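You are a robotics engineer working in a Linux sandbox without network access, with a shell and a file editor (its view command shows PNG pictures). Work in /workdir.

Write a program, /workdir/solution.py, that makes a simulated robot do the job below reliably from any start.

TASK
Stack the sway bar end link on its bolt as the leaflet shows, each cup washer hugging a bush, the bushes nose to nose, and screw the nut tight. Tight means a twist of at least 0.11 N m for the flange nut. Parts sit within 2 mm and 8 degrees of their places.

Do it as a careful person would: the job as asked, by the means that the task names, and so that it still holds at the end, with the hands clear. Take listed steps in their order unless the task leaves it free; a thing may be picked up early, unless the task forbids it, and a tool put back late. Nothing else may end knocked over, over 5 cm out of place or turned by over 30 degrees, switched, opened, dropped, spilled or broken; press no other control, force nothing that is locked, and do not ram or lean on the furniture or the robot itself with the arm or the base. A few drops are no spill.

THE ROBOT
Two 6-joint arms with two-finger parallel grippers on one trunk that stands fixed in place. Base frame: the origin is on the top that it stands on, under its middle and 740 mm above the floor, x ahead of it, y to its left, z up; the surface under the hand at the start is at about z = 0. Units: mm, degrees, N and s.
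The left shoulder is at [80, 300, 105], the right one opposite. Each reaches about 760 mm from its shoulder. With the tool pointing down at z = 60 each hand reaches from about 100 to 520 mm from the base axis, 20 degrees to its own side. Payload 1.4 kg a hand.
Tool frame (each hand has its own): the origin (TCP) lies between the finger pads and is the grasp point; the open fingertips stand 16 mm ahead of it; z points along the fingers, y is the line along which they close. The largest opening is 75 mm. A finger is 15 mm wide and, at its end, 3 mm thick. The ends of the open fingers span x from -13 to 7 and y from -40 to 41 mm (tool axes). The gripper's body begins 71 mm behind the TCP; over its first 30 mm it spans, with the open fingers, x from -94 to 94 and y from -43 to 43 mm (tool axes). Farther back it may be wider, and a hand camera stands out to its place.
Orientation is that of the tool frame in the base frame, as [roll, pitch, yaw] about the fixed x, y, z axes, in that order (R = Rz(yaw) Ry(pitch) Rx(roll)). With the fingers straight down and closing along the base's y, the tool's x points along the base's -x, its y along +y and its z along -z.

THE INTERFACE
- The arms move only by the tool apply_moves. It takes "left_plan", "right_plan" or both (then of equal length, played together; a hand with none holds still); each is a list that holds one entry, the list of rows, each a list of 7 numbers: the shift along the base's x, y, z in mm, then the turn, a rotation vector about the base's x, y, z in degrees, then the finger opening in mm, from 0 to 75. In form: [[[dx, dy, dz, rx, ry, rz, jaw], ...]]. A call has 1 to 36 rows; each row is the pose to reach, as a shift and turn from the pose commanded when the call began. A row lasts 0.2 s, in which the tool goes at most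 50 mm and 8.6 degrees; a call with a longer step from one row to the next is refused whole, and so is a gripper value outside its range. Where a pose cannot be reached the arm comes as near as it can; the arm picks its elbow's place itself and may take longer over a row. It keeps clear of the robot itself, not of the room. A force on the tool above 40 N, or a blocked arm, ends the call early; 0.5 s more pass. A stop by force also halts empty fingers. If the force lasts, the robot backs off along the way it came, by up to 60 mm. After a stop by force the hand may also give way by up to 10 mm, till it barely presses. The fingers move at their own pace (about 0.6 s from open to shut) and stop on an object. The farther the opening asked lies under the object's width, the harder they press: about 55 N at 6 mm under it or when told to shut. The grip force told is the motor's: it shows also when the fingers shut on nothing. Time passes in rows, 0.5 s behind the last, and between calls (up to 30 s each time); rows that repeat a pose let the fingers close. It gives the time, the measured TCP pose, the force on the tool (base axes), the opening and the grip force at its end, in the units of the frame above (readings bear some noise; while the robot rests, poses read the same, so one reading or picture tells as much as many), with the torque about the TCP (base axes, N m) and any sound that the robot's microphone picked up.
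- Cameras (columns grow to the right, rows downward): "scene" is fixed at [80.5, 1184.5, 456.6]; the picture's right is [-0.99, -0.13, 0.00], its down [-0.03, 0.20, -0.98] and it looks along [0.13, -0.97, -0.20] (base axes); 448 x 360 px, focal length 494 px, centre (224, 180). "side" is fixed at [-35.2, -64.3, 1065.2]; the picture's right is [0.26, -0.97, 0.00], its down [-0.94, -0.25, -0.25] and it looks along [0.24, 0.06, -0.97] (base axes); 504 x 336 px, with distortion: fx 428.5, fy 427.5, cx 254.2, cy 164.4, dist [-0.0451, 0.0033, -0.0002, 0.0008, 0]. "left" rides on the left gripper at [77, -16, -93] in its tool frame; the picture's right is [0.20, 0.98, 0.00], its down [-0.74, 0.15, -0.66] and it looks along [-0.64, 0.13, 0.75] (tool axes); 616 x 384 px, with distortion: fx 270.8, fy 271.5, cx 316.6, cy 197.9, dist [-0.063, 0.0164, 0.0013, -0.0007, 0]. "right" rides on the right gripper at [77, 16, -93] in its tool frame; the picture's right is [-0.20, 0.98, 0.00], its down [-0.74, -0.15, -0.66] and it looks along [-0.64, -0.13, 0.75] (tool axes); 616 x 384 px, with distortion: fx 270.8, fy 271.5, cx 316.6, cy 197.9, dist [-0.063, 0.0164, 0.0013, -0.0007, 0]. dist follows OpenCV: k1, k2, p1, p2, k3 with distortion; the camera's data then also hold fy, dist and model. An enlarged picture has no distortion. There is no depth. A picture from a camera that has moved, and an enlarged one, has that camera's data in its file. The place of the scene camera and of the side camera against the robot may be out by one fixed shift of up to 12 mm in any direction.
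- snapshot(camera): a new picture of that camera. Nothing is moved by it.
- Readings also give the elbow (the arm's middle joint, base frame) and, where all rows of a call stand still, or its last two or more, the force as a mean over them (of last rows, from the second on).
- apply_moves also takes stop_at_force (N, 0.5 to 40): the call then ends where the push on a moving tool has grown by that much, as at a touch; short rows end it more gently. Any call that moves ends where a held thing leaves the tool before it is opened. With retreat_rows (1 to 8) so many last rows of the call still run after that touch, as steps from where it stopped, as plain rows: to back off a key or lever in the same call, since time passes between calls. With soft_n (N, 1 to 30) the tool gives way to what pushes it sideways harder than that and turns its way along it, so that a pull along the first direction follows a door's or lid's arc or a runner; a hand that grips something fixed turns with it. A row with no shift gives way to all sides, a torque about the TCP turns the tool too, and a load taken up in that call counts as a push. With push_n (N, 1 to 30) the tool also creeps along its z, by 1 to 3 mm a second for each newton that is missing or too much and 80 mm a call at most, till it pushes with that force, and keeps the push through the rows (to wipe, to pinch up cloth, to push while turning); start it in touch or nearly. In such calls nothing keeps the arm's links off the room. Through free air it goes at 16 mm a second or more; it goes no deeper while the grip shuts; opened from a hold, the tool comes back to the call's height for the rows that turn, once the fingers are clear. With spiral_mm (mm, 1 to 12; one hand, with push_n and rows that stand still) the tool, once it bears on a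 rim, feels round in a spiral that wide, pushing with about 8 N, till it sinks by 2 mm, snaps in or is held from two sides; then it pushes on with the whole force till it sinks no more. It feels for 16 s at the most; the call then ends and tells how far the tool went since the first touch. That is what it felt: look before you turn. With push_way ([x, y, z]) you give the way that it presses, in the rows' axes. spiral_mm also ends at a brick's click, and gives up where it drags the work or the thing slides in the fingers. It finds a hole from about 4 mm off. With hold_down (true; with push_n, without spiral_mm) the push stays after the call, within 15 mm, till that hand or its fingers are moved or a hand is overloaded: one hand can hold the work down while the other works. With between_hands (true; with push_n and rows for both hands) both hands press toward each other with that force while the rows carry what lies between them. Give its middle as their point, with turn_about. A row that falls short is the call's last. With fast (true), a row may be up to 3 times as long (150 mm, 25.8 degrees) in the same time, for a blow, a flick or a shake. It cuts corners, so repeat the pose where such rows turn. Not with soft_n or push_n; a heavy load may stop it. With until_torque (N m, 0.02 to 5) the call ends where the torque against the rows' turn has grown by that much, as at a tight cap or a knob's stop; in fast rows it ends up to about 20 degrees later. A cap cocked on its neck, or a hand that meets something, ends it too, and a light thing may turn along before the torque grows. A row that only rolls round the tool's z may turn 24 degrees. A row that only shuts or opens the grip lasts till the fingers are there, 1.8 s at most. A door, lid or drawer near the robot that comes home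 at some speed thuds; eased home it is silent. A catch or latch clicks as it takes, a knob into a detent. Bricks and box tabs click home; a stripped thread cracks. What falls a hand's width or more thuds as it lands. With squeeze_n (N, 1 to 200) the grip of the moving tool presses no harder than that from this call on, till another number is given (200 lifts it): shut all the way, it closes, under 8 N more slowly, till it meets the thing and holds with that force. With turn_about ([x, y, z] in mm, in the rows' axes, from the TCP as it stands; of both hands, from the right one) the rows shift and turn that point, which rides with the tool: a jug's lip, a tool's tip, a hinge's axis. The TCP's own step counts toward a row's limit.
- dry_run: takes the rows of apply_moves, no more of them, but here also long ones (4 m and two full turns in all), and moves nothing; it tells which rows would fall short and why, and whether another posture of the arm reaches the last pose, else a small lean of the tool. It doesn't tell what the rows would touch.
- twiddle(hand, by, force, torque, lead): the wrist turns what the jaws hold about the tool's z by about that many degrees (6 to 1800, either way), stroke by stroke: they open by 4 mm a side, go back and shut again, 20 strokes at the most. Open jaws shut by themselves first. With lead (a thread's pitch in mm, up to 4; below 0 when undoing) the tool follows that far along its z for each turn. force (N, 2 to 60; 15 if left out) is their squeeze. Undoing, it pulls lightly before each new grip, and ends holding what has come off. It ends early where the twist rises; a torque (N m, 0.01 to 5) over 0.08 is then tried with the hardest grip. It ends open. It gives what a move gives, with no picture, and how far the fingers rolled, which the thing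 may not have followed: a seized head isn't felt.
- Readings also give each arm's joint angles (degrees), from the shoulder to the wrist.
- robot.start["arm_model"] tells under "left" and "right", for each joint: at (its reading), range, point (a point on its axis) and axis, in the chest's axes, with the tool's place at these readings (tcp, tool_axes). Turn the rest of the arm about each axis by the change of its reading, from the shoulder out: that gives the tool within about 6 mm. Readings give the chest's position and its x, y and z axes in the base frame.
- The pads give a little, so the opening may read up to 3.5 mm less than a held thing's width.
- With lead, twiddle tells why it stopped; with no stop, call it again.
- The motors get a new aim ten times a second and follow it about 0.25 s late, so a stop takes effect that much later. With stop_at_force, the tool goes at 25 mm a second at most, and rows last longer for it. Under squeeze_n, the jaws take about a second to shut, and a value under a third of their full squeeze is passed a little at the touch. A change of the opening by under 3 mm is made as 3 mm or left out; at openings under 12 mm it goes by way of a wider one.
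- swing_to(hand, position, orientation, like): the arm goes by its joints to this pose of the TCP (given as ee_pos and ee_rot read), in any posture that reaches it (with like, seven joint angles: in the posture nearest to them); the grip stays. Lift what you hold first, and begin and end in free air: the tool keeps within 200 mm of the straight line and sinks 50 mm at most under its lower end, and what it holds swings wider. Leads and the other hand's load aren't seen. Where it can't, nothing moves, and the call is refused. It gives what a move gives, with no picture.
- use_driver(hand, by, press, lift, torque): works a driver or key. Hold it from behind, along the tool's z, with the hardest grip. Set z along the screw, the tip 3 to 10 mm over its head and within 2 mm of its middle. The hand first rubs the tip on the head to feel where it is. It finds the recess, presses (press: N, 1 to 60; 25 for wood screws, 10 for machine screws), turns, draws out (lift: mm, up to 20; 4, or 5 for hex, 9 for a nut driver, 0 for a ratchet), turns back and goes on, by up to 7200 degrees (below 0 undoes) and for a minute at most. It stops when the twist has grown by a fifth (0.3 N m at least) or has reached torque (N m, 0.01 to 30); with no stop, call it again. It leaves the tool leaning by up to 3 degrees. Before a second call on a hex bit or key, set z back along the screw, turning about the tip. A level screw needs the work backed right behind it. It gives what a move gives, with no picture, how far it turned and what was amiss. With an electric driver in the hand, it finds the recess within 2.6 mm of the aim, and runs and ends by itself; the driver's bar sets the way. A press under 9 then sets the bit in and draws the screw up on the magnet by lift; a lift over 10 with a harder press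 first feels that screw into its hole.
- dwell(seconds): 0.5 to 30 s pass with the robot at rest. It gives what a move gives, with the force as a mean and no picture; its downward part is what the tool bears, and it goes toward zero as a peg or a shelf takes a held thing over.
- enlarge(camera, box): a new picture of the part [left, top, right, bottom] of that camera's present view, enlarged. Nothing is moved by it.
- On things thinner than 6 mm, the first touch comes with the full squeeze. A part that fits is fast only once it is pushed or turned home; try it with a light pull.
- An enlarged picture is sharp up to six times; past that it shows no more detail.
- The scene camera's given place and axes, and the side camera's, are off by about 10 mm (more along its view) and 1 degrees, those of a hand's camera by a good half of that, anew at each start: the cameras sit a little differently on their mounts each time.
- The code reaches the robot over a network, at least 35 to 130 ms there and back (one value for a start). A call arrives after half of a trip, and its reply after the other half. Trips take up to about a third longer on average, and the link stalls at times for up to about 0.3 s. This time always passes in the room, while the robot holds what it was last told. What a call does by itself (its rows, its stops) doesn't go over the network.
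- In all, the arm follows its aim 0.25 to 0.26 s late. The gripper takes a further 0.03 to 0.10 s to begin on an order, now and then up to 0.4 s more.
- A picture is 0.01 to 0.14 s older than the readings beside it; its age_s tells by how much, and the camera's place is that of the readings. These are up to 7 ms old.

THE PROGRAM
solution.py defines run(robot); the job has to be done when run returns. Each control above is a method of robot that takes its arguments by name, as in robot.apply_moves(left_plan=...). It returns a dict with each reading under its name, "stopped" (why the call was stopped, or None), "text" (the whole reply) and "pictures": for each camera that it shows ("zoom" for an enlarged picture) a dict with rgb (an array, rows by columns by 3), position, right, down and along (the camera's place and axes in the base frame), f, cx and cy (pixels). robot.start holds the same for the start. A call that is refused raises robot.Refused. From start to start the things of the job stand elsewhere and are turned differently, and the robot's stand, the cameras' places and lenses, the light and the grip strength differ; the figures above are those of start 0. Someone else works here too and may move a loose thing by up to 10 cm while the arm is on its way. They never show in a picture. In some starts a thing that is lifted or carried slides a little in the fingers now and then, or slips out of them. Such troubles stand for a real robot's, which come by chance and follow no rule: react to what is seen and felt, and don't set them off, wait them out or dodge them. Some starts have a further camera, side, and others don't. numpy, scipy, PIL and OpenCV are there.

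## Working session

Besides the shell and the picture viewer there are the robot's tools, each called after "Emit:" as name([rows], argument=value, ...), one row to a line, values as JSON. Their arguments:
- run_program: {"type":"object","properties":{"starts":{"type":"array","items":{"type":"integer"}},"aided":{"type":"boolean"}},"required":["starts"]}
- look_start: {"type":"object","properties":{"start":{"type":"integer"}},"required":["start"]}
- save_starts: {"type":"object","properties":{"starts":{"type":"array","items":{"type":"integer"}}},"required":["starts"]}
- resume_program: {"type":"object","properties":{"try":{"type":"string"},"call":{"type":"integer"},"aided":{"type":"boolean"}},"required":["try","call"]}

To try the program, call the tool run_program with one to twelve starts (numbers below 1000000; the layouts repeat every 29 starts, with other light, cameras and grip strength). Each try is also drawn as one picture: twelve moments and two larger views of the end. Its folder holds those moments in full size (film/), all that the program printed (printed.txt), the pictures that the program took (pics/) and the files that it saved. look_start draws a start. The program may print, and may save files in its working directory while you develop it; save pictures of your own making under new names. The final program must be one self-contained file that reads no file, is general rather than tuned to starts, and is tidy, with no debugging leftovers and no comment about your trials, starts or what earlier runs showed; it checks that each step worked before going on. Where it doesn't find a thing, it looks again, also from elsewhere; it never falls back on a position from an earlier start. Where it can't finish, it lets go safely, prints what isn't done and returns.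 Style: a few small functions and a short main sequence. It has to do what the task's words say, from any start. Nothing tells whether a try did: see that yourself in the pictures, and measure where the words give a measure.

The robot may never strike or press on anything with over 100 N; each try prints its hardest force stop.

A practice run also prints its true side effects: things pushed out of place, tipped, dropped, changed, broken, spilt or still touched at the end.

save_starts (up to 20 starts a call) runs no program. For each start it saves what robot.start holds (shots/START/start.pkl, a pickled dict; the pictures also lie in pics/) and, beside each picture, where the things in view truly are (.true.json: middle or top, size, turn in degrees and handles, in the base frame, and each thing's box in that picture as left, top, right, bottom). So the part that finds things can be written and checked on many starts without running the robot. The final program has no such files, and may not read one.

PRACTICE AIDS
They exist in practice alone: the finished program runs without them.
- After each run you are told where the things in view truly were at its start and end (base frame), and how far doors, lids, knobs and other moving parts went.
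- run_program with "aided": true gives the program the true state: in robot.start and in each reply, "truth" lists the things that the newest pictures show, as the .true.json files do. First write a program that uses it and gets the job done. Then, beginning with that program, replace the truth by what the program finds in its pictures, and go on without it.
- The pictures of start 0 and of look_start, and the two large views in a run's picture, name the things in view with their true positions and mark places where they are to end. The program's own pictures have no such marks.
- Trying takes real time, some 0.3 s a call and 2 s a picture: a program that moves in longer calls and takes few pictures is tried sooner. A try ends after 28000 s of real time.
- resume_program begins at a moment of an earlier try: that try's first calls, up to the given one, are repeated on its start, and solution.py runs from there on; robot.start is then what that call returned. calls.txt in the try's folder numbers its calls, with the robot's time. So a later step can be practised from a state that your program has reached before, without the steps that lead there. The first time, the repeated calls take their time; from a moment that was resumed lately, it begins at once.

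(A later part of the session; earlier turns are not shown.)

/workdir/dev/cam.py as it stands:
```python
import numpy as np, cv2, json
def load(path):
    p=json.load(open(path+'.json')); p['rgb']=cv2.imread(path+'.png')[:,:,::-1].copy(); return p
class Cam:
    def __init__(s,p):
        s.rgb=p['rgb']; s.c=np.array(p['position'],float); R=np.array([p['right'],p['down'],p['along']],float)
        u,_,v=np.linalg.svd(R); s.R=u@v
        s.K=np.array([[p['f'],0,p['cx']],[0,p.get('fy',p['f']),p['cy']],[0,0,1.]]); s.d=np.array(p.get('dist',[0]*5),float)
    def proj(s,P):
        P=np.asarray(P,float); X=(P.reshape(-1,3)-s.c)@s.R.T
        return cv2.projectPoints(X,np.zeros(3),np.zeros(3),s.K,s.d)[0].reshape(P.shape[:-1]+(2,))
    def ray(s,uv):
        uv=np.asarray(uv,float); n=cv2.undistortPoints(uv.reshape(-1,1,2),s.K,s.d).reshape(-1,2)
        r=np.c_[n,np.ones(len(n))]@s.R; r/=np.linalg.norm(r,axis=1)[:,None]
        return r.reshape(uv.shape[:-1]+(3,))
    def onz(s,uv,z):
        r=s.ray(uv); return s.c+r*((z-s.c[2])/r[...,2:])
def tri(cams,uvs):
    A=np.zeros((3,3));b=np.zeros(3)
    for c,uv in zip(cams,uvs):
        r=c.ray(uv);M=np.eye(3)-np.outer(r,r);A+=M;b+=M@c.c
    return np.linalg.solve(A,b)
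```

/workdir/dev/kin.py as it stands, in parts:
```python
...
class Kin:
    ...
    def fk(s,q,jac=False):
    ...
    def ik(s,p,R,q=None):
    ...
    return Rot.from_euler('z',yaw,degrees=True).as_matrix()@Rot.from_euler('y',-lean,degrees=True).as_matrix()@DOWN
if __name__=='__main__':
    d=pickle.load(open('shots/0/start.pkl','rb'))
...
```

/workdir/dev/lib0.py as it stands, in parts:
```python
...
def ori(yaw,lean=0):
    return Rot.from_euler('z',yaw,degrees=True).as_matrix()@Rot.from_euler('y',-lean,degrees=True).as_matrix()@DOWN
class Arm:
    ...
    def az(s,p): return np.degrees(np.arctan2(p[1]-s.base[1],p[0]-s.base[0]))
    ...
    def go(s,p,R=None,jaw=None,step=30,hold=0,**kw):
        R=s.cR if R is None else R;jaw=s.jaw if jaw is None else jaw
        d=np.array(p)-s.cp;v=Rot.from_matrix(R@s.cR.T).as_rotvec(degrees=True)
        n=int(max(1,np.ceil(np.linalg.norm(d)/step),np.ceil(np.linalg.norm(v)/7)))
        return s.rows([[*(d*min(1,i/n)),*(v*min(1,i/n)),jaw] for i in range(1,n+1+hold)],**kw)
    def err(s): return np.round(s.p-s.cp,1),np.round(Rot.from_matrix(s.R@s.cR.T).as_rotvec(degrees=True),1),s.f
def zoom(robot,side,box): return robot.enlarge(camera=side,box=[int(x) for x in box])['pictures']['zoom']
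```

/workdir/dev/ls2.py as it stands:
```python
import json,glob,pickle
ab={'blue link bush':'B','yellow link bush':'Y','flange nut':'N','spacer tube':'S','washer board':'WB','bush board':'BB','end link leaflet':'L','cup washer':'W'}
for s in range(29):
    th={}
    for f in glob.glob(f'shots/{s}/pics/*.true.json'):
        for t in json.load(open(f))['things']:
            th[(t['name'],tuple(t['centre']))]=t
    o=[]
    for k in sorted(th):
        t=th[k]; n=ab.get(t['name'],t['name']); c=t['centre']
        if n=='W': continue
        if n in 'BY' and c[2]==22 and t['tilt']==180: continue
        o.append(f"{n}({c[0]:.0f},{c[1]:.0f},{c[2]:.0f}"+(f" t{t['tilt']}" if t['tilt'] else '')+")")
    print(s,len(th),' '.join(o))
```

```bash
cd /workdir; sed -i 's/for s in range(29):/import sys\nfor s in (map(int,sys.argv[1:]) if sys.argv[1:] else range(29)):/' dev/ls2.py; python3 dev/ls2.py 0 29 58 2 31 60 16 1002 21 1007
cat >> dev/lib0.py <<'E'
import cv2, pickle
LOG=[]
def proj(p,P):
    X=np.array([p['right'],p['down'],p['along']])@(np.array(P,float)-p['position'])
    K=np.array([[p['f'],0,p['cx']],[0,p.get('fy',p['f']),p['cy']],[0,0,1.]])
    return cv2.projectPoints(X[None],np.zeros(3),np.zeros(3),K,np.array(p.get('dist',[0]*5),float))[0].ravel()
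def snap(robot,A,tag=''):
    p=robot.snapshot(camera=A.side)['pictures'][A.side]
    LOG.append(dict(side=A.side,tag=tag,pic=p,q=A.q,p=A.p,R=A.R,cp=A.cp,cR=A.cR,w=A.w));return p
def zoomat(robot,A,uv,k,tag=''):
    w,h=616/k/2,384/k/2
    u=np.clip(uv[0],w,616-w);v=np.clip(uv[1],h,384-h)
    p=zoom(robot,A.side,[u-w,v-h,u+w,v+h])
    LOG.append(dict(side=A.side,tag=tag,pic=p,q=A.q,p=A.p,R=A.R,cp=A.cp,cR=A.cR,w=A.w,zoom=k));return p
def viewpose(A,T,D,lean,dyaw=0):
    R=ori(A.az(T)+dyaw,lean);al=R@np.array([-.64,.13 if A.side=='left' else -.13,.75])
    return np.array(T)-(D-122)*al,R
def save(): pickle.dump(LOG,open('log.pkl','wb'))
E
cat dev/lib0.py > solution.py; cat >> solution.py <<'E'
def run(robot):
    L=Arm(robot,'left');R=Arm(robot,'right')
    b=np.array([297,-25,0.])
    rng=np.random.default_rng(0)
    def home(A):
        s=1 if A.side=='left' else -1
        A.go([max(A.cp[0],200),A.cp[1],max(A.cp[2],110)]); A.go([300,300*s,140],ori(0,10))
    def close(A,T,D,lean,dyaw=0,tag=''):
        p,Q=viewpose(A,T,D,lean,dyaw);A.go(p+[0,0,40],Q);A.go(p,Q,hold=2);pic=snap(robot,A,tag)
        zoomat(robot,A,proj(pic,T),4,tag);print(tag,A.err())
    for A in (L,R): home(A)
    close(L,[362,248,24],180,0,tag='wdown');close(L,[362,248,24],200,35,tag='wdown')
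    close(L,[358,188,27],180,0,tag='wup');close(L,[358,188,27],200,35,tag='wup')
    close(L,[241,60,6],200,0,tag='nut');close(L,[241,60,6],230,30,tag='nut')
    close(L,[284,48,14],220,0,tag='ylie')
    home(L)
    close(R,[280,-267,22],180,0,tag='ydown');close(R,[280,-267,22],200,30,tag='ydown')
    close(R,[384,-118,10],190,0,tag='bup');close(R,[384,-118,10],220,35,tag='bup')
    close(R,[238,-70,23],220,0,tag='tube');close(R,[238,-70,23],230,25,tag='tube')
    home(R)
    for A in (L,R):
        for i in range(16):
            T=b+[0,0,60]+rng.uniform(-40,40,3);p,Q=viewpose(A,T,rng.uniform(250,330),rng.uniform(5,35),rng.uniform(-45,45))
            if np.hypot(*(p-b)[:2])<110: continue
            A.go(p,Q,hold=2);pic=snap(robot,A,'cal')
        p,Q=viewpose(A,b+[0,0,175],200,35);A.go(p,Q,hold=2);pic=snap(robot,A,'tip');zoomat(robot,A,proj(pic,b+[0,0,175]),4,'tip')
        p,Q=viewpose(A,b+[0,0,20],260,5);A.go(p,Q,hold=2);pic=snap(robot,A,'base');zoomat(robot,A,proj(pic,b+[0,0,20]),3,'base')
        home(A)
    save()
E
```

```text
0 13 B(384,-118,10) BB(263,-203,11) L(580,-142,133) N(241,60,6) S(238,-70,23) WB(330,190,15) Y(284,48,14 t82)
29 13 B(384,-118,10) BB(263,-203,11) L(580,-142,133) N(241,60,6) S(238,-70,23) WB(330,190,15) Y(284,48,14 t82)
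58 13 B(384,-118,10) BB(263,-203,11) L(580,-142,133) N(241,60,6) S(238,-70,23) WB(330,190,15) Y(284,48,14 t82)
2 13 B(224,-127,10) BB(355,-268,11) L(594,19,133) N(265,-80,11 t40) S(367,-12,23) WB(336,164,15) Y(434,-211,10 t180)
31 13 B(224,-127,10) BB(355,-268,11) L(594,19,133) N(265,-80,11 t40) S(367,-12,23) WB(336,164,15) Y(434,-211,10 t180)
60 13 B(224,-127,10) BB(355,-268,11) L(594,19,133) N(265,-80,11 t40) S(367,-12,23) WB(336,164,15) Y(434,-211,10 t180)
16 13 B(300,-111,10) BB(368,-295,11) L(599,-17,133) N(236,-66,6) S(349,11,23) WB(247,241,15) Y(428,35,10)
1002 13 B(300,-111,10) BB(368,-295,11) L(599,-17,133) N(236,-66,6) S(349,11,23) WB(247,241,15) Y(428,35,10)
21 13 B(234,-320,10) BB(325,-210,11) L(590,-63,133) N(442,-56,6) S(336,-87,23) WB(360,254,15) Y(428,-322,10)
1007 13 B(234,-320,10) BB(325,-210,11) L(590,-63,133) N(442,-56,6) S(336,-87,23) WB(360,254,15) Y(428,-322,10)
```

Emit:
run_program(starts=[0], aided=true)

```text
start 0: the program ran to its end; ended at 120 s after 128 calls; force stops 0; side effects: none; picture: runs/006_start0/film.png
truly, at the start (base frame, mm): cup washer middle [306.0, 252.0, 27.0], turned -94.0 degrees; blue link bush middle [384.0, -118.0, 10.0], turned -152.0 degrees; blue link bush middle [224.0, -257.0, 22.0], turned -100.0 degrees; cup washer middle [302.0, 192.0, 24.0], turned -94.0 degrees; spacer tube middle [238.0, -70.0, 23.0], turned -84.0 degrees; cup washer middle [358.0, 188.0, 27.0], turned -94.0 degrees; yellow link bush middle [284.0, 48.0, 14.0], turned 17.0 degrees; yellow link bush middle [280.0, -267.0, 22.0], turned -100.0 degrees; cup washer middle [362.0, 248.0, 24.0], turned -94.0 degrees; flange nut middle [241.0, 60.0, 6.0], turned -175.0 degrees; washer board middle [330.0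, 190.0, 15.0], turned -94.0 degrees; bush board middle [263.0, -203.0, 11.0], turned -100.0 degrees; end link leaflet middle [580.0, -142.0, 133.0], turned -88.0 degrees
truly, at the end (base frame, mm): cup washer middle [306.0, 252.0, 27.0], turned -94.0 degrees; blue link bush middle [384.0, -118.0, 10.0], turned -152.0 degrees; blue link bush middle [224.0, -257.0, 22.0], turned -100.0 degrees; cup washer middle [302.0, 192.0, 24.0], turned -94.0 degrees; spacer tube middle [238.0, -70.0, 23.0], turned -84.0 degrees; cup washer middle [358.0, 188.0, 27.0], turned -94.0 degrees; yellow link bush middle [284.0, 48.0, 14.0], turned 17.0 degrees; yellow link bush middle [280.0, -267.0, 22.0], turned -100.0 degrees; cup washer middle [362.0, 248.0, 24.0], turned -94.0 degrees; flange nut middle [241.0, 60.0, 6.0], turned -175.0 degrees; bush board middle [263.0, -203.0, 11.0], turned -100.0 degrees; washer board middle [330.0, 190.0, 15.0], turned -94.0 degrees; end link leaflet middle [580.0, -142.0, 133.0], turned -88.0 degrees
wdown (array([ 1.4, -0.2,  2.9]), array([-0.2, -0.6,  0.1]), array([-0.6, -0.2,  1. ]))
wdown (array([ 0.2, -0.5,  3.9]), array([-0.3, -0.1, -0. ]), array([-0.6,  0.2,  0.3]))
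wup (array([1. , 1.6, 5.3]), array([ 0.4, -0.8,  0.3]), array([ 0.1, -0.1,  0.7]))
wup (array([ 0.2, -0.9,  4.3]), array([-0.2, -0.3, -0.3]), array([-0.7,  0.1,  0.8]))
nut (array([ 3. , -1.1,  4.5]), array([-0.2, -0.7,  0.4]), array([-0.3,  0.3,  0.6]))
nut (array([-0.7,  0.3, 40.6]), array([ 0.3,  0.4, -0.3]), array([ 1.6, -0.4,  0.8]))
ylie (array([ 1. ,  0.8, 40.8]), array([ 0.6, -0. , -0. ]), array([0.5, 0. , 1. ]))
ydown (array([ 0.8, -0.4,  4.6]), array([ 0.4, -0.5,  0.2]), array([-0.1, -0.1,  1.3]))
ydown (array([16.2,  1.5, 31. ]), array([-1.9, 14.2,  0.2]), array([ 0.7, -0.8,  0.8]))
bup (array([ -4.6, -24.7,  25.7]), array([-4.7,  6.7, -3.8]), array([ 1.6, -1.2,  1. ]))
bup (array([ -5.1, -24. ,  25.2]), array([-2.8,  7.7, -3.6]), array([0.8, 0.2, 0.9]))
tube (array([ -2.3, -25.5,  20.1]), array([-6.4,  3.6, -4. ]), array([-0.6,  0.1,  0.2]))
tube (array([ -2.9, -25.6,  18.9]), array([-5.7,  5.5, -4.4]), array([0.8, 0.6, 0. ]))
```

```bash
cd /workdir; python3 - <<'E'
import pickle,numpy as np
from PIL import Image
L=pickle.load(open('runs/006_start0/log.pkl','rb'))
Z=[l for l in L if 'zoom' in l]
print(len(L),[(l['tag'],l['pic']['rgb'].shape[:2]) for l in Z])
im=Image.new('RGB',(462*4,288*5))
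for i,l in enumerate(Z): im.paste(Image.fromarray(l['pic']['rgb']).resize((462,288)),(462*(i%4),288*(i//4)))
im.save('dev/m.png')
E
```

```text
60 [('wdown', (385, 616)), ('wdown', (385, 616)), ('wup', (385, 616)), ('wup', (385, 616)), ('nut', (385, 616)), ('nut', (385, 616)), ('ylie', (385, 616)), ('ydown', (385, 616)), ('ydown', (385, 616)), ('bup', (385, 616)), ('bup', (385, 616)), ('tube', (385, 616)), ('tube', (385, 616)), ('tip', (385, 616)), ('base', (385, 616)), ('tip', (385, 616)), ('base', (385, 616))]
```

View /workdir/dev/m.png

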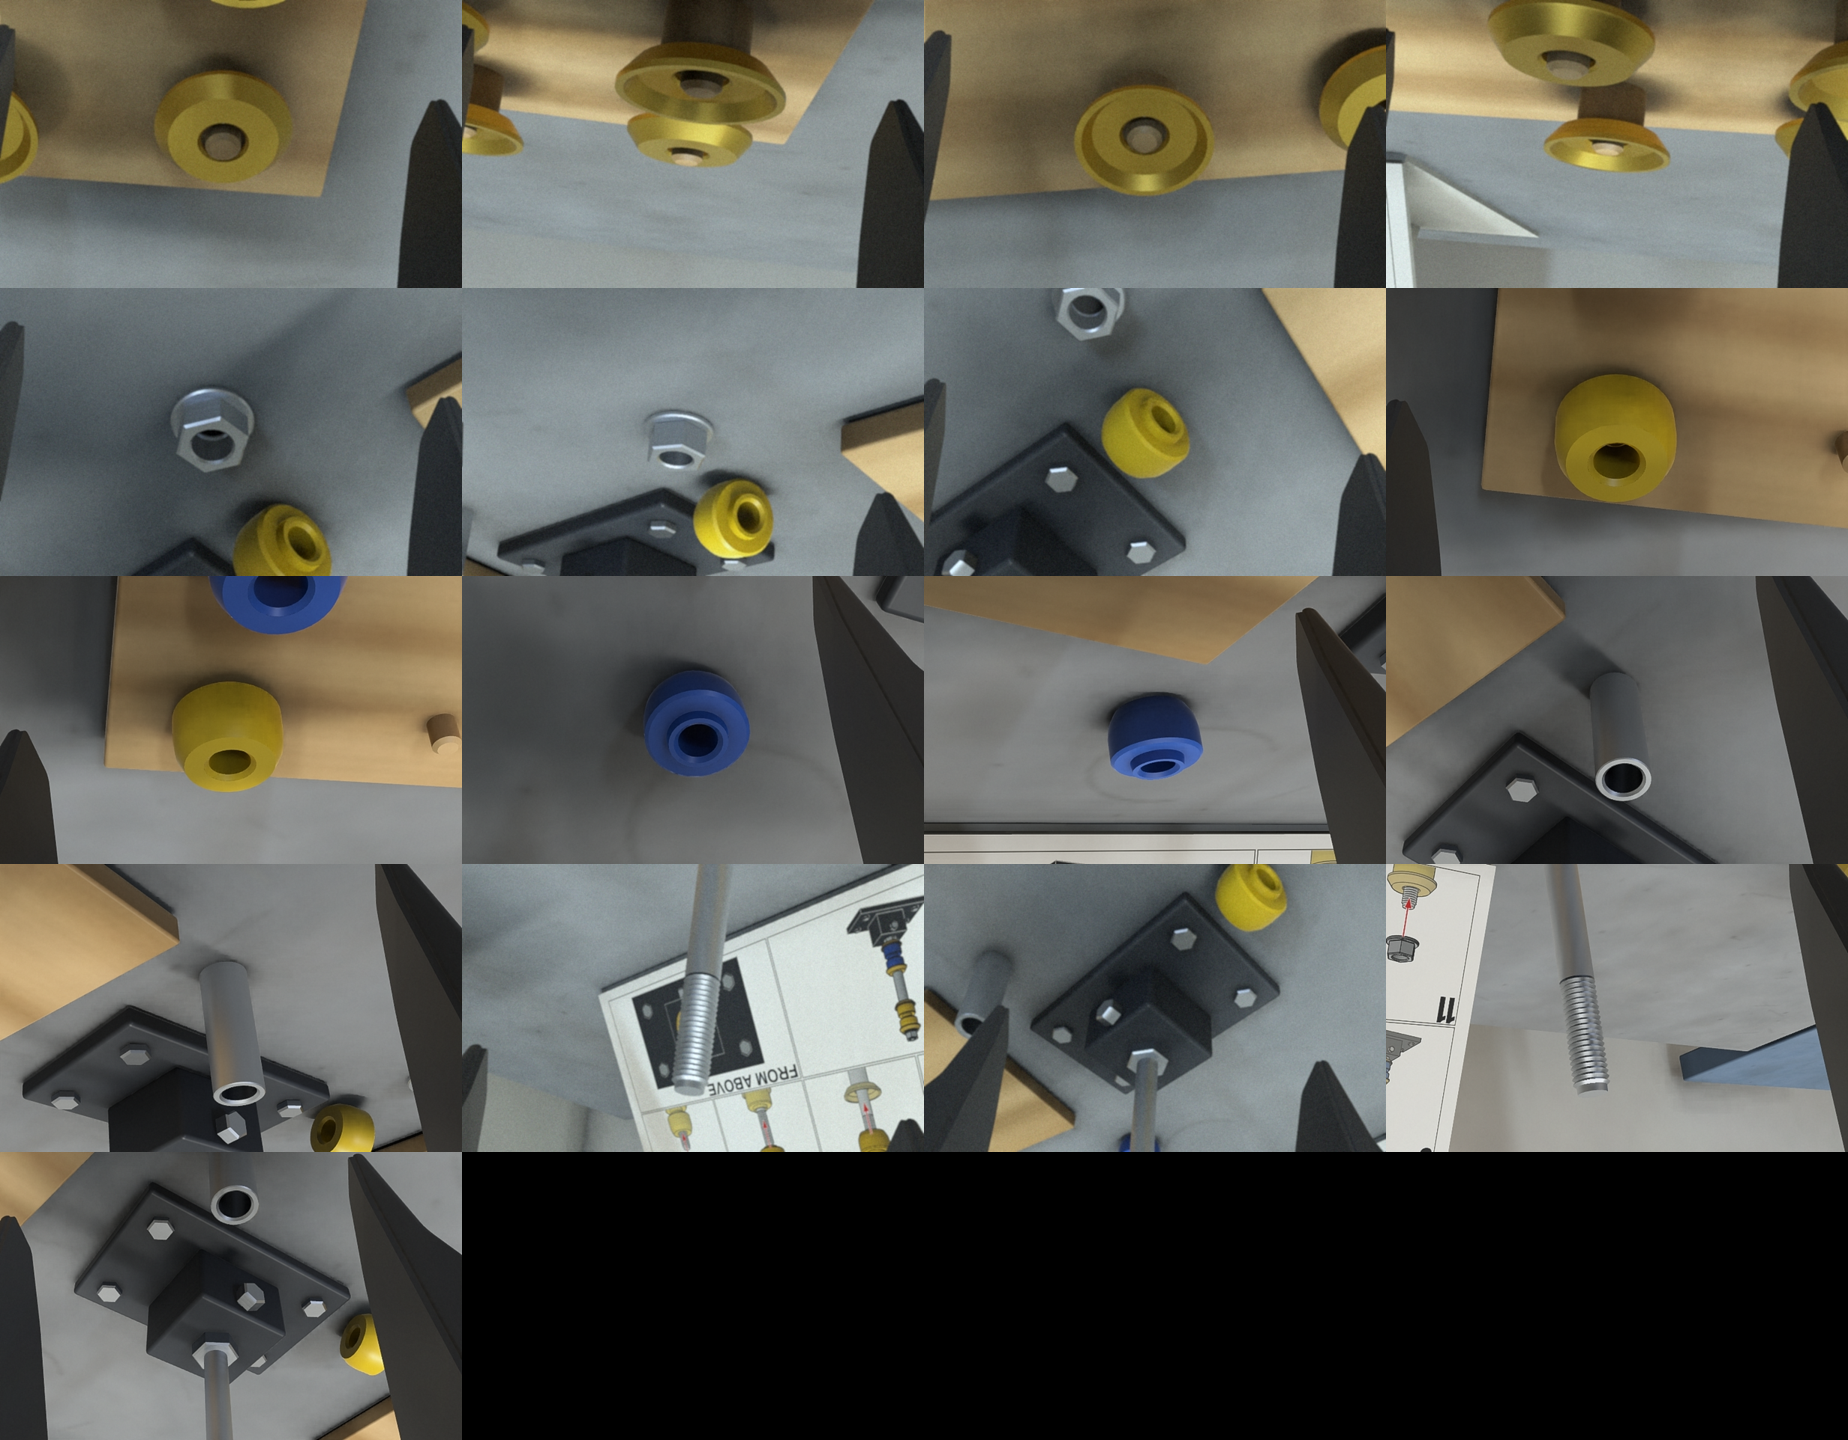

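```bash
cd /workdir/dev; cat > sfm.py <<'E'
import pickle,sys,numpy as np,cv2
from cam import *
from scipy.spatial.transform import Rotation as Rot
from scipy.optimize import least_squares
from scipy.sparse import lil_matrix, csr_matrix
import scipy.sparse as sp, scipy.sparse.linalg as spl
def tracks(L):
    sift=cv2.SIFT_create(contrastThreshold=.02)
    F=[]
    for l in L:
        c=Cam(l['pic']);g=cv2.cvtColor(c.rgb,cv2.COLOR_RGB2GRAY)
        g2=cv2.resize(g,None,fx=2,fy=2,interpolation=cv2.INTER_CUBIC) if 0 else g
        k,d=sift.detectAndCompute(g2,None)
        uv=np.array([p.pt for p in k]).reshape(-1,2)-.25
        F.append((c,uv,d,c.ray(uv)))
    par={}
    def find(a):
        while par.setdefault(a,a)!=a: a=par[a]
        return a
    bf=cv2.BFMatcher()
    for i in range(len(L)):
        for j in range(i):
            a,b=F[i],F[j]
            m=[x for x,y in bf.knnMatch(a[2],b[2],k=2) if x.distance<.7*y.distance]
            m=[x for x in m if np.linalg.norm(a[1][x.queryIdx]-b[1][x.trainIdx])>3]
            if len(m)<15: continue
            ia=np.array([x.queryIdx for x in m]);ib=np.array([x.trainIdx for x in m])
            ra=a[3][ia];rb=b[3][ib];n=np.cross(b[0].c-a[0].c,ra);n/=np.linalg.norm(n,axis=1)[:,None]+1e-9
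            ok=np.abs((n*rb).sum(1))<.2
            ia=ia[ok];ib=ib[ok]
            if len(ia)<15: continue
            na=a[3][ia]@a[0].R.T;nb=b[3][ib]@b[0].R.T
            E,inl=cv2.findEssentialMat(na[:,:2]/na[:,2:],nb[:,:2]/nb[:,2:],np.eye(3),cv2.RANSAC,.999,.8/271)
            if inl is None or inl.sum()<15: continue
            for x,y in zip(ia[inl.ravel()>0],ib[inl.ravel()>0]): par[find((i,x))]=find((j,y))
    T={}
    for a in list(par): T.setdefault(find(a),[]).append(a)
    T=[t for t in T.values() if len(t)>=3 and len({i for i,_ in t})==len(t)]
    return [[(i,F[i][1][k]) for i,k in t] for t in T]
def ba(cams,T,sp_pos=8,sp_rot=.06,its=30):
    C=np.array([c.c for c in cams]);R=np.array([c.R for c in cams]);C0=C.copy();R0=R.copy()
    X=np.array([tri([cams[i] for i,_ in t],[u for _,u in t]) for t in T])
    ok=[np.linalg.norm(x)<1500 and all((x-C[i])@R[i][2]>60 for i,_ in t) for x,t in zip(X,T)];X=X[ok];T=[t for t,o in zip(T,ok) if o]
    ci=np.array([i for t in T for i,_ in t]);pi=np.array([k for k,t in enumerate(T) for _ in t])
    ob=np.array([cams[i].ray(u)@cams[i].R.T for t in T for i,u in t]);ob=ob[:,:2]/ob[:,2:];f=np.array([cams[i].K[0,0] for i in ci])
    n=len(cams);N=len(ci)
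    for it in range(its):
        Y=np.einsum('nij,nj->ni',R[ci],X[pi]-C[ci]);Y[:,2]=np.maximum(Y[:,2],20);r=(Y[:,:2]/Y[:,2:]-ob)*f[:,None]
        e=np.linalg.norm(r,axis=1);s=max(.4,10*.7**it);w=1/np.sqrt(1+(e/s)**2)/.3
        D=np.zeros((N,2,3));D[:,0,0]=D[:,1,1]=1/Y[:,2];D[:,:,2]=-Y[:,:2]/Y[:,2:]**2;D*=(f*w)[:,None,None]
        JX=D@R[ci];JW=np.cross(JX,(X[pi]-C[ci])[:,None,:])
        rows=np.repeat(np.arange(2*N),9);cols=np.concatenate([6*ci[:,None]+np.arange(6),6*n+3*pi[:,None]+np.arange(3)],1)
        J=csr_matrix((np.concatenate([-JX,JW,JX],2).ravel(),(rows,np.repeat(cols,2,0).ravel())),shape=(2*N,6*n+3*len(X)))
        pw=np.r_[np.tile([1/sp_pos]*3+[1/sp_rot]*3,n),np.full(3*len(X),3e-3)]
        pr=np.r_[np.c_[C-C0,Rot.from_matrix(R.transpose(0,2,1)@R0).as_rotvec()].ravel(),np.zeros(3*len(X))]
        d=spl.spsolve((J.T@J+sp.diags(pw**2)).tocsc(),-J.T@(r*w[:,None]).ravel()-pw**2*pr)
        dc=d[:6*n].reshape(n,6);C+=dc[:,:3];R=R@Rot.from_rotvec(-dc[:,3:]).as_matrix();X+=d[6*n:].reshape(-1,3)
    cnt=np.bincount(ci[e<1],minlength=n)
    print('median err',np.median(e),len(X),cnt)
    return C,R,X,cnt
if __name__=='__main__':
    L=[l for l in pickle.load(open(sys.argv[1],'rb')) if 'zoom' not in l]
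    T=tracks(L);cams=[Cam(l['pic']) for l in L]
    C,R,X,cnt=ba(cams,T)
    pickle.dump((L,C,R,X,cnt),open(sys.argv[2],'wb'))
    np.set_printoptions(precision=1,suppress=True,linewidth=200)
    for l,c,cc,r,n in zip(L,cams,C,R,cnt):
        if n>25:
            dR=r.T@c.R; tcp=cc+dR@(l['p']-c.c)
            print(l['side'][0],n,l['q'],'dTCP',tcp-l['p'],'rot tool',l['R'].T@Rot.from_matrix(dR).as_rotvec(degrees=True))
E
time python3 sfm.py ../runs/006_start0/log.pkl s0.pkl
```

```text
median err 0.2141448010131124 784 [ 23  48   9  29   6  27  22  15  37   6  55  87  64  72  66 140  91  97
 111 105  90 111  91  96 152 136  48 157  36  50  69  63  97  96  74  46
  93  54  93  61 115 128 107]
l 48 [ 13.  -30.4 148.8  26.6  91.7   2.8] dTCP [-5.5 -8.6  4. ] rot tool [ 1.3 -0.2  1.7]
l 29 [ 23.7 -27.3 146.6  25.5  91.5   2.4] dTCP [-6.6 -6.1  3.3] rot tool [ 0.7 -0.5  1.6]
l 27 [ 58.  -35.1 140.7  45.   92.2   4.2] dTCP [2.4 2.9 3.1] rot tool [ 0.2 -0.1  2. ]
r 37 [ 11.6 -29.1 136.   57.4  90.6   2.9] dTCP [-5.8  6.5  0.6] rot tool [-1.   0.9 -1.7]
r 55 [ 27.6 -15.7 134.5  34.2  90.    2.3] dTCP [-6.  -0.5  0.5] rot tool [-0.3  1.1 -2.1]
r 87 [ 51.9   1.9 106.2  79.1  90.8   3.7] dTCP [ 1.3  0.5 -1.5] rot tool [-1.   1.1 -1.4]
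r 64 [ 52.1 -29.2 134.5  57.6  90.7   4.3] dTCP [ 0.  -0.2 -0.7] rot tool [-0.4  1.5 -2.2]
l 72 [ 16.4  -5.4  99.4  79.5  61.4 -77.4] dTCP [ 0.4 -3.6  0. ] rot tool [ 0.3 -0.3  1.5]
l 66 [ 67.6 -10.  116.4  50.9  99.8  22.2] dTCP [-1.2  4.5  2.1] rot tool [-0.3 -0.2  1.9]
l 140 [ 73.4 -12.   93.9  76.9 103.3  30.4] dTCP [-0.6  2.8 -2.8] rot tool [-0.3 -0.4  2. ]
l 91 [ 46.4 -11.5 106.1  66.   82.3 -22.1] dTCP [-1.2  0.2  1. ] rot tool [-0.  -0.2  1.9]
l 97 [ 45.  -13.8  99.2  74.2  81.9 -21.3] dTCP [-1.5 -0.8 -1.1] rot tool [ 0.1 -0.2  1.9]
l 111 [64.9  2.2 81.4 85.1 94.2 21.4] dTCP [-0.6  2.  -0.8] rot tool [-0.5 -0.4  1.7]
l 105 [ 28.3 -12.8 106.3  71.7  61.8 -63.2] dTCP [-0.1 -2.1 -0.7] rot tool [ 0.4 -0.1  1.7]
l 90 [ 42.6   4.9  79.5  86.9  78.5 -54.4] dTCP [-0.1 -0.7  0.5] rot tool [ 0.1 -0.1  1.6]
l 111 [68.5  0.3 94.6 71.3 97.  26.6] dTCP [-0.7  3.5  0.8] rot tool [-0.5 -0.3  1.8]
l 91 [ 77.1  -3.4 103.9  67.5 111.9  59.6] dTCP [-2.3  3.3  1.3] rot tool [-0.4 -0.7  1.9]
l 96 [ 79.1   1.8  93.6  76.5 113.9  70.9] dTCP [-3.2  3.6  0.4] rot tool [-0.3 -0.9  1.9]
l 152 [ 68.4   1.9  87.   75.  106.1  42. ] dTCP [-5.2  2.3 -0.9] rot tool [-0.3 -0.7  2.1]
l 136 [ 68.2   2.   78.8  87.1 100.1  38.3] dTCP [-2.2  1.8 -1.3] rot tool [-0.7 -0.8  2. ]
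l 48 [ 83.5   2.  107.9  60.1 125.8  74.3] dTCP [-4.8  3.9  0.9] rot tool [-0.1 -0.9  2. ]
l 157 [53.8 -8.  94.1 55.2 89.7  0. ] dTCP [-6.9  3.5 -4.7] rot tool [ 0.2 -0.2  1.9]
l 36 [54.8 11.6 85.  74.6 89.8  0.5] dTCP [-1.4  1.4  3.2] rot tool [-0.5 -0.1  1.6]
r 50 [74.4 -8.3 93.4 86.1 97.5 45.8] dTCP [ 3.8 -4.8 -6.7] rot tool [ 0.9  1.6 -2. ]
r 69 [ 75.4  -4.4 104.1  71.4 106.4  66.1] dTCP [ 3.7 -8.4 -4.4] rot tool [ 1.8  1.4 -2.4]
r 63 [65.1 -4.4 91.7 87.1 96.4 45.3] dTCP [ 1.2 -4.1 -5.3] rot tool [ 0.8  1.5 -2.2]
r 97 [ 43.9 -17.7 125.3  54.8  90.    3.3] dTCP [-2.6 -0.3 -1.4] rot tool [-0.4  1.4 -2.1]
r 96 [ 41.  -24.2 130.5  50.1  84.2  -8.1] dTCP [-2.4  0.9 -1.7] rot tool [-0.5  1.2 -2.1]
r 74 [ 72.9 -10.2 115.6  62.1 112.6  66. ] dTCP [ 1.7 -8.4 -3.7] rot tool [ 1.9  1.4 -2.6]
r 46 [ 38.6 -12.  115.1  66.6  82.1 -36.2] dTCP [-4.7  4.  -1.7] rot tool [-1.1  0.5 -1.7]
r 93 [ 46.5 -19.1 118.1  72.1  86.7 -17.4] dTCP [-1.5  3.5 -2.4] rot tool [-1.2  0.9 -1.6]
r 54 [65.9 -2.7 97.5 79.2 97.7 55.5] dTCP [ 2.  -5.5 -4.4] rot tool [ 1.2  1.6 -1.8]
r 93 [ 25.5 -26.5 124.1  60.8  71.6 -33.7] dTCP [-4.6  5.2 -2.1] rot tool [-0.8  0.2 -1.7]
r 61 [ 71.3 -12.3 120.9  59.9 108.4  63. ] dTCP [ 2.2 -7.8 -2.7] rot tool [ 1.7  1.5 -2.5]
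r 115 [56.5 -3.5 97.1 79.9 91.5  8.1] dTCP [-0.3 -1.1 -4.3] rot tool [-0.4  1.5 -1.9]
r 128 [ 50.6 -15.1 104.2  61.2  91.8   8.3] dTCP [-2.6 -2.6 -6.6] rot tool [-0.1  1.6 -2.4]
r 107 [ 51.7   4.5 102.3  72.1  91.5   9.6] dTCP [ 0.4 -3.  -1.6] rot tool [-0.6  1.3 -1.6]
real	0m24.586s
user	0m27.781s
sys	0m0.923s
```

```bash
cd /workdir/dev; cat > fitk.py <<'E'
import pickle,numpy as np,sys
from cam import *; from kin import *
from scipy.optimize import least_squares
L,C,R,X,cnt=pickle.load(open(sys.argv[1],'rb'))
st=pickle.load(open('../shots/0/start.pkl','rb'));K={s:Kin(st,s) for s in('left','right')}
np.set_printoptions(precision=2,suppress=True,linewidth=200)
I=[i for i in range(len(L)) if cnt[i]>45]
# read camera in tool frame
for s in K:
    M=[(l['R'].T@(Cam(l['pic']).c-l['p']),Rot.from_matrix(l['R'].T@Cam(l['pic']).R.T).as_rotvec(degrees=True),K[s].fk(l['q'])[0]-l['p'],Rot.from_matrix(K[s].fk(l['q'])[1]@l['R'].T).as_rotvec(degrees=True)) for l in L if l['side']==s]
    M=np.array(M);print(s,M.mean(0).ravel(),M.std(0).ravel())
def res(x,show=False,sag=1):
    G=rot(x[:3]);o=[]
    for i in I:
        l=L[i];c=Cam(l['pic']);k=K[l['side']];y=x[7:24] if l['side']=='left' else x[24:41]
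        p0,R0,J=k.fk(l['q'],True)
        g=J[2]/300
        dq=y[:6].copy();dq[1:]+=sag*y[12:17]*g[1:]
        p1,R1=k.fk(l['q']+dq)
        cc=p1+R1@(R0.T@(c.c-p0)+y[6:9]);RR=R1@rot(np.radians(y[9:12]))@R0.T@c.R.T
        ct=G@(C[i]-[300,0,100])*(1+x[6])+[300,0,100]+x[3:6];Rt=G@R[i].T
        e=np.r_[ct-cc,Rot.from_matrix(Rt@RR.T).as_rotvec(degrees=True)]
        if show: print(l['side'][0],cnt[i],e)
        o+=list(e/[1,1,1,.2,.2,.2])
    pr=[2]*6+[4]*3+[.5]*3+[1]*5
    return np.r_[o,x[7:]/(pr+pr)]
for sag in (0,1):
    r=least_squares(res,np.zeros(41),kwargs=dict(sag=sag));x=r.x
    print(r.cost,np.degrees(x[:3]),x[3:7]);print(x[7:24]);print(x[24:])
res(x,True)
E
python3 fitk.py s0.pkl
```

```text
left [ 77.23 -15.66 -94.26 -34.3  -28.    74.6    0.02  -0.04  -0.11   0.01  -0.    -0.  ] [0.27 0.18 0.22 0.09 0.06 0.03 0.18 0.15 0.23 0.05 0.05 0.05]
right [ 76.51  16.16 -93.81 -29.4  -36.18  96.79   0.02  -0.15  -0.01  -0.    -0.01  -0.01] [0.21 0.37 0.3  0.05 0.05 0.04 0.21 0.19 0.19 0.06 0.03 0.04]
44.479195486633195 [0.33 0.89 0.62] [ 2.51  1.66 -0.82  0.04]
[  0.22   0.54  -0.07   0.44  -0.1   -0.89   5.15   0.81 -10.57  -0.02  -0.31   0.01   0.    -0.    -0.     0.     0.  ]
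[-0.96  0.07  0.45  1.28 -1.72 -3.12 -0.31 -1.46 -3.53 -0.01 -0.09 -0.15  0.    0.    0.    0.    0.  ]
38.578980489390446 [0.38 0.97 0.54] [ 2.07  1.02 -2.31  0.04]
[ 0.3   0.69 -0.4   0.45 -0.13 -0.88  5.31  0.76 -9.7  -0.02 -0.36  0.01  0.04 -0.33 -0.08 -0.88  0.  ]
[-1.02 -0.13  0.57  1.25 -1.79 -3.09  0.48 -1.43 -2.27 -0.02 -0.08 -0.14 -0.14  0.06 -1.07 -0.43  0.02]
l 48 [ 0.26  1.14  0.74 -0.37  0.12 -0.55]
r 55 [ 0.14  0.04 -0.15 -0.02 -0.09 -0.07]
r 87 [ 1.05  0.06 -0.63  0.02 -0.06 -0.13]
r 64 [ 0.29 -1.39  1.05 -0.02  0.01  0.2 ]
l 72 [ 0.3   0.18 -0.53  0.19 -0.05  0.18]
l 66 [0.13 0.8  0.8  0.01 0.06 0.08]
l 140 [ 0.77 -0.12 -0.37 -0.06 -0.02  0.06]
l 91 [-0.29  0.36 -0.18 -0.05 -0.09 -0.05]
l 97 [-0.46 -0.32 -0.66 -0.03 -0.05 -0.08]
l 111 [ 0.44 -0.32 -0.22 -0.01 -0.03  0.11]
l 105 [-0.48 -0.82 -0.7   0.1  -0.05 -0.01]
l 90 [1.01 1.27 0.07 0.05 0.09 0.08]
l 111 [ 0.42 -0.09  0.33  0.04  0.05  0.12]
l 91 [ 0.42 -0.1   1.15  0.07  0.06  0.07]
l 96 [ 0.24  0.38  0.97  0.02 -0.01  0.04]
l 152 [-0.99 -0.61 -0.2   0.04 -0.12 -0.15]
l 136 [-0.13 -0.81 -0.34  0.12 -0.34 -0.03]
l 48 [-0.46  0.03  0.58  0.05 -0.04  0.07]
l 157 [-1.21 -0.33 -1.12 -0.05 -0.05 -0.04]
r 50 [ 0.08 -1.12 -0.4   0.18 -0.03  0.  ]
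r 69 [ 0.08  0.13  0.48 -0.04  0.02 -0.06]
r 63 [-0.34 -0.39 -0.29  0.03 -0.17  0.25]
r 97 [-0.37  0.18  0.14 -0.09  0.01  0.1 ]
r 96 [-0.05  0.16  0.09 -0.05 -0.05  0.05]
r 74 [-0.35  0.32  0.46 -0.    0.04 -0.1 ]
r 46 [-0.93  0.36  0.07 -0.13  0.01  0.05]
r 93 [ 0.27 -0.03  0.05  0.08  0.17 -0.12]
r 54 [ 0.49  1.27  0.05 -0.11  0.06 -0.15]
r 93 [-0.4  -0.28 -0.45  0.06 -0.01 -0.04]
r 61 [ 0.01 -0.06  0.58  0.    0.06 -0.04]
r 115 [-0.29  0.22 -0.4  -0.09  0.    0.11]
r 128 [-0.23  0.33 -0.38  0.08  0.02  0.09]
r 107 [ 0.58 -0.42 -0.63 -0.   -0.03 -0.13]
```

```bash
cd /workdir; (cat dev/lib0.py; sed -n '1,/^DOWN/p' dev/kin.py | head -n -1) > solution.py; cat >> solution.py <<'E'
import time
np.set_printoptions(precision=2,suppress=True,linewidth=200)
def run(robot):
    t0=time.time()
    L=Arm(robot,'left');R=Arm(robot,'right');k=Kin(robot.start,'left')
    out=open('fr.txt','w')
    def P(*a): print(*a,file=out)
    L.go([300,300,200],ori(0,20));L.go([380,330,205],ori(0,20))
    def qs(): return k.ik(L.cp,L.cR,L.q)[0],k.ik(L.p,L.R,L.q)[0]
    qc0,q=qs()
    for d in [0,1,2,2.2,2.4,2.6,2.4,2.2,2,1.8,1.6,1.4,1.2,1,0,-1,-1,0,1,1.1,1.2,1.3]:
        p,Q=k.fk(qc0+d*np.array([1,1,-1,1,1,1]));L.go(p,Q);qc,q=qs();P(d,q-qc0,'lag',qc-q,L.f)
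    for d in [(0,0,-3),(0,0,-3),(0,0,-3),(2,0,0),(2,0,0),(2,0,0)]:
        L.go(L.cp+d);qc,q=qs();P(d,L.p-L.cp,'lag',qc-q)
    P(robot.dwell(seconds=2)['left_ee_pos'],L.p)
    for r_,z,lean,yaw in [(r_,20,lean,yaw) for lean in (0,20) for yaw in (0,45,90) for r_ in (120,160,200,240,280)]:
        p=np.array([60+r_,300,z]);Q=ori(yaw,lean);d=p-L.cp;v=Rot.from_matrix(Q@L.cR.T).as_rotvec(degrees=True)
        r=robot.dry_run(left_plan=[[[*map(float,d),*map(float,v),75]]]);P(r_,z,lean,yaw,r['text'][:300].replace('\n','|'))
    P(r.keys())
    L.go([380,400,60],ori(0,20));r=L.go([380,400,0],stop_at_force=4,step=3);P(r['stopped'],L.p,L.f,r['text'][:200])
    L.cp=L.p.copy();L.cR=L.R.copy()
    for i in range(3): L.go(L.cp+[0,0,5]);P(L.p,L.p-L.cp,L.f)
    L.go([350,300,150],ori(0,20));P(L.err())
    print('time',time.time()-t0,t0%10000)
    R.go([250,-300,200],ori(0,20))
    L.go([380,270,150],ori(0,0),jaw=30)
    p,Q=viewpose(R,[380,270,230],500,55);R.go(p*[1,1,0]+[0,0,250],Q);print(R.err())
    for yaw in (0,-45,-90,45,90):
        L.go([380,270,150],ori(yaw,0));pic=snap(robot,R,'hand')
        zoomat(robot,R,proj(pic,L.p+[0,0,90]),1.7,'hand');zoomat(robot,R,proj(pic,L.p+[0,0,10]),6,'tip')
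    L.go([380,270,150],ori(0,20))
    for w in (75,50,30,15,0):
        L.go(L.cp,jaw=w,hold=2);zoomat(robot,L,(316,190),3,'own')
    save();print('time',time.time()-t0,time.time()%10000)
E
```

```text
(no output)
```

Emit:
run_program(starts=[0,16])

```text
start 0: the program ran to its end; ended at 68 s after 101 calls; force stops 0; side effects: none; picture: runs/007_start0/film.png
truly, at the start (base frame, mm): cup washer middle [306.0, 252.0, 27.0], turned -94.0 degrees; blue link bush middle [384.0, -118.0, 10.0], turned -152.0 degrees; blue link bush middle [224.0, -257.0, 22.0], turned -100.0 degrees; cup washer middle [302.0, 192.0, 24.0], turned -94.0 degrees; spacer tube middle [238.0, -70.0, 23.0], turned -84.0 degrees; cup washer middle [358.0, 188.0, 27.0], turned -94.0 degrees; yellow link bush middle [284.0, 48.0, 14.0], turned 17.0 degrees; yellow link bush middle [280.0, -267.0, 22.0], turned -100.0 degrees; cup washer middle [362.0, 248.0, 24.0], turned -94.0 degrees; flange nut middle [241.0, 60.0, 6.0], turned -175.0 degrees; washer board middle [330.0, 190.0, 15.0], turned -94.0 degrees; bush board middle [263.0, -203.0, 11.0], turned -100.0 degrees; end link leaflet middle [580.0, -142.0, 133.0], turned -88.0 degrees
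truly, at the end (base frame, mm): cup washer middle [306.0, 252.0, 27.0], turned -94.0 degrees; blue link bush middle [384.0, -118.0, 10.0], turned -152.0 degrees; blue link bush middle [224.0, -257.0, 22.0], turned -100.0 degrees; cup washer middle [302.0, 192.0, 24.0], turned -94.0 degrees; spacer tube middle [238.0, -70.0, 23.0], turned -84.0 degrees; cup washer middle [358.0, 188.0, 27.0], turned -94.0 degrees; yellow link bush middle [284.0, 48.0, 14.0], turned 17.0 degrees; yellow link bush middle [280.0, -267.0, 22.0], turned -100.0 degrees; cup washer middle [362.0, 248.0, 24.0], turned -94.0 degrees; flange nut middle [241.0, 60.0, 6.0], turned -175.0 degrees; washer board middle [330.0, 190.0, 15.0], turned -94.0 degrees; bush board middle [263.0, -203.0, 11.0], turned -100.0 degrees
time 37.94757676124573 4925.587340593338
(array([ 0.6, -1.6,  1.3]), array([-0.1,  0.5, -0.2]), array([0.7, 0.3, 1.8]))
time 74.88575553894043 5000.473098993301

start 16: the program ran to its end; ended at 71 s after 101 calls; force stops 0; side effects: none; picture: runs/007_start16/film.png
truly, at the start (base frame, mm): cup washer middle [219.0, 301.0, 27.0], turned -90.0 degrees; blue link bush middle [300.0, -111.0, 10.0], turned -132.0 degrees; blue link bush middle [370.0, -361.0, 22.0], turned -63.0 degrees; cup washer middle [219.0, 241.0, 24.0], turned -90.0 degrees; spacer tube middle [349.0, 11.0, 23.0], turned 9.0 degrees; cup washer middle [275.0, 241.0, 27.0], turned -90.0 degrees; yellow link bush middle [428.0, 35.0, 10.0], turned -63.0 degrees; yellow link bush middle [420.0, -336.0, 22.0], turned -63.0 degrees; cup washer middle [275.0, 301.0, 24.0], turned -90.0 degrees; flange nut middle [236.0, -66.0, 6.0], turned 133.0 degrees; bush board middle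 [368.0, -295.0, 11.0], turned -63.0 degrees; washer board middle [247.0, 241.0, 15.0], turned -90.0 degrees; end link leaflet middle [599.0, -17.0, 133.0], turned -85.0 degrees
truly, at the end (base frame, mm): cup washer middle [219.0, 301.0, 27.0], turned -90.0 degrees; blue link bush middle [300.0, -111.0, 10.0], turned -132.0 degrees; blue link bush middle [370.0, -361.0, 22.0], turned -63.0 degrees; cup washer middle [219.0, 241.0, 24.0], turned -90.0 degrees; spacer tube middle [349.0, 11.0, 23.0], turned 9.0 degrees; cup washer middle [275.0, 241.0, 27.0], turned -90.0 degrees; yellow link bush middle [428.0, 35.0, 10.0], turned -63.0 degrees; yellow link bush middle [420.0, -336.0, 22.0], turned -63.0 degrees; cup washer middle [275.0, 301.0, 24.0], turned -90.0 degrees; flange nut middle [236.0, -66.0, 6.0], turned 133.0 degrees; washer board middle [247.0, 241.0, 15.0], turned -90.0 degrees; end link leaflet middle [599.0, -17.0, 133.0], turned -85.0 degrees; bush board middle [368.0, -295.0, 11.0], turned -63.0 degrees
time 34.85935854911804 4925.586412191391
(array([-0.4, -1. ,  2.5]), array([ 0.5,  0.4, -0.2]), array([ 1.6, -0.1,  2.9]))
time 73.2861020565033 4998.87251663208
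```

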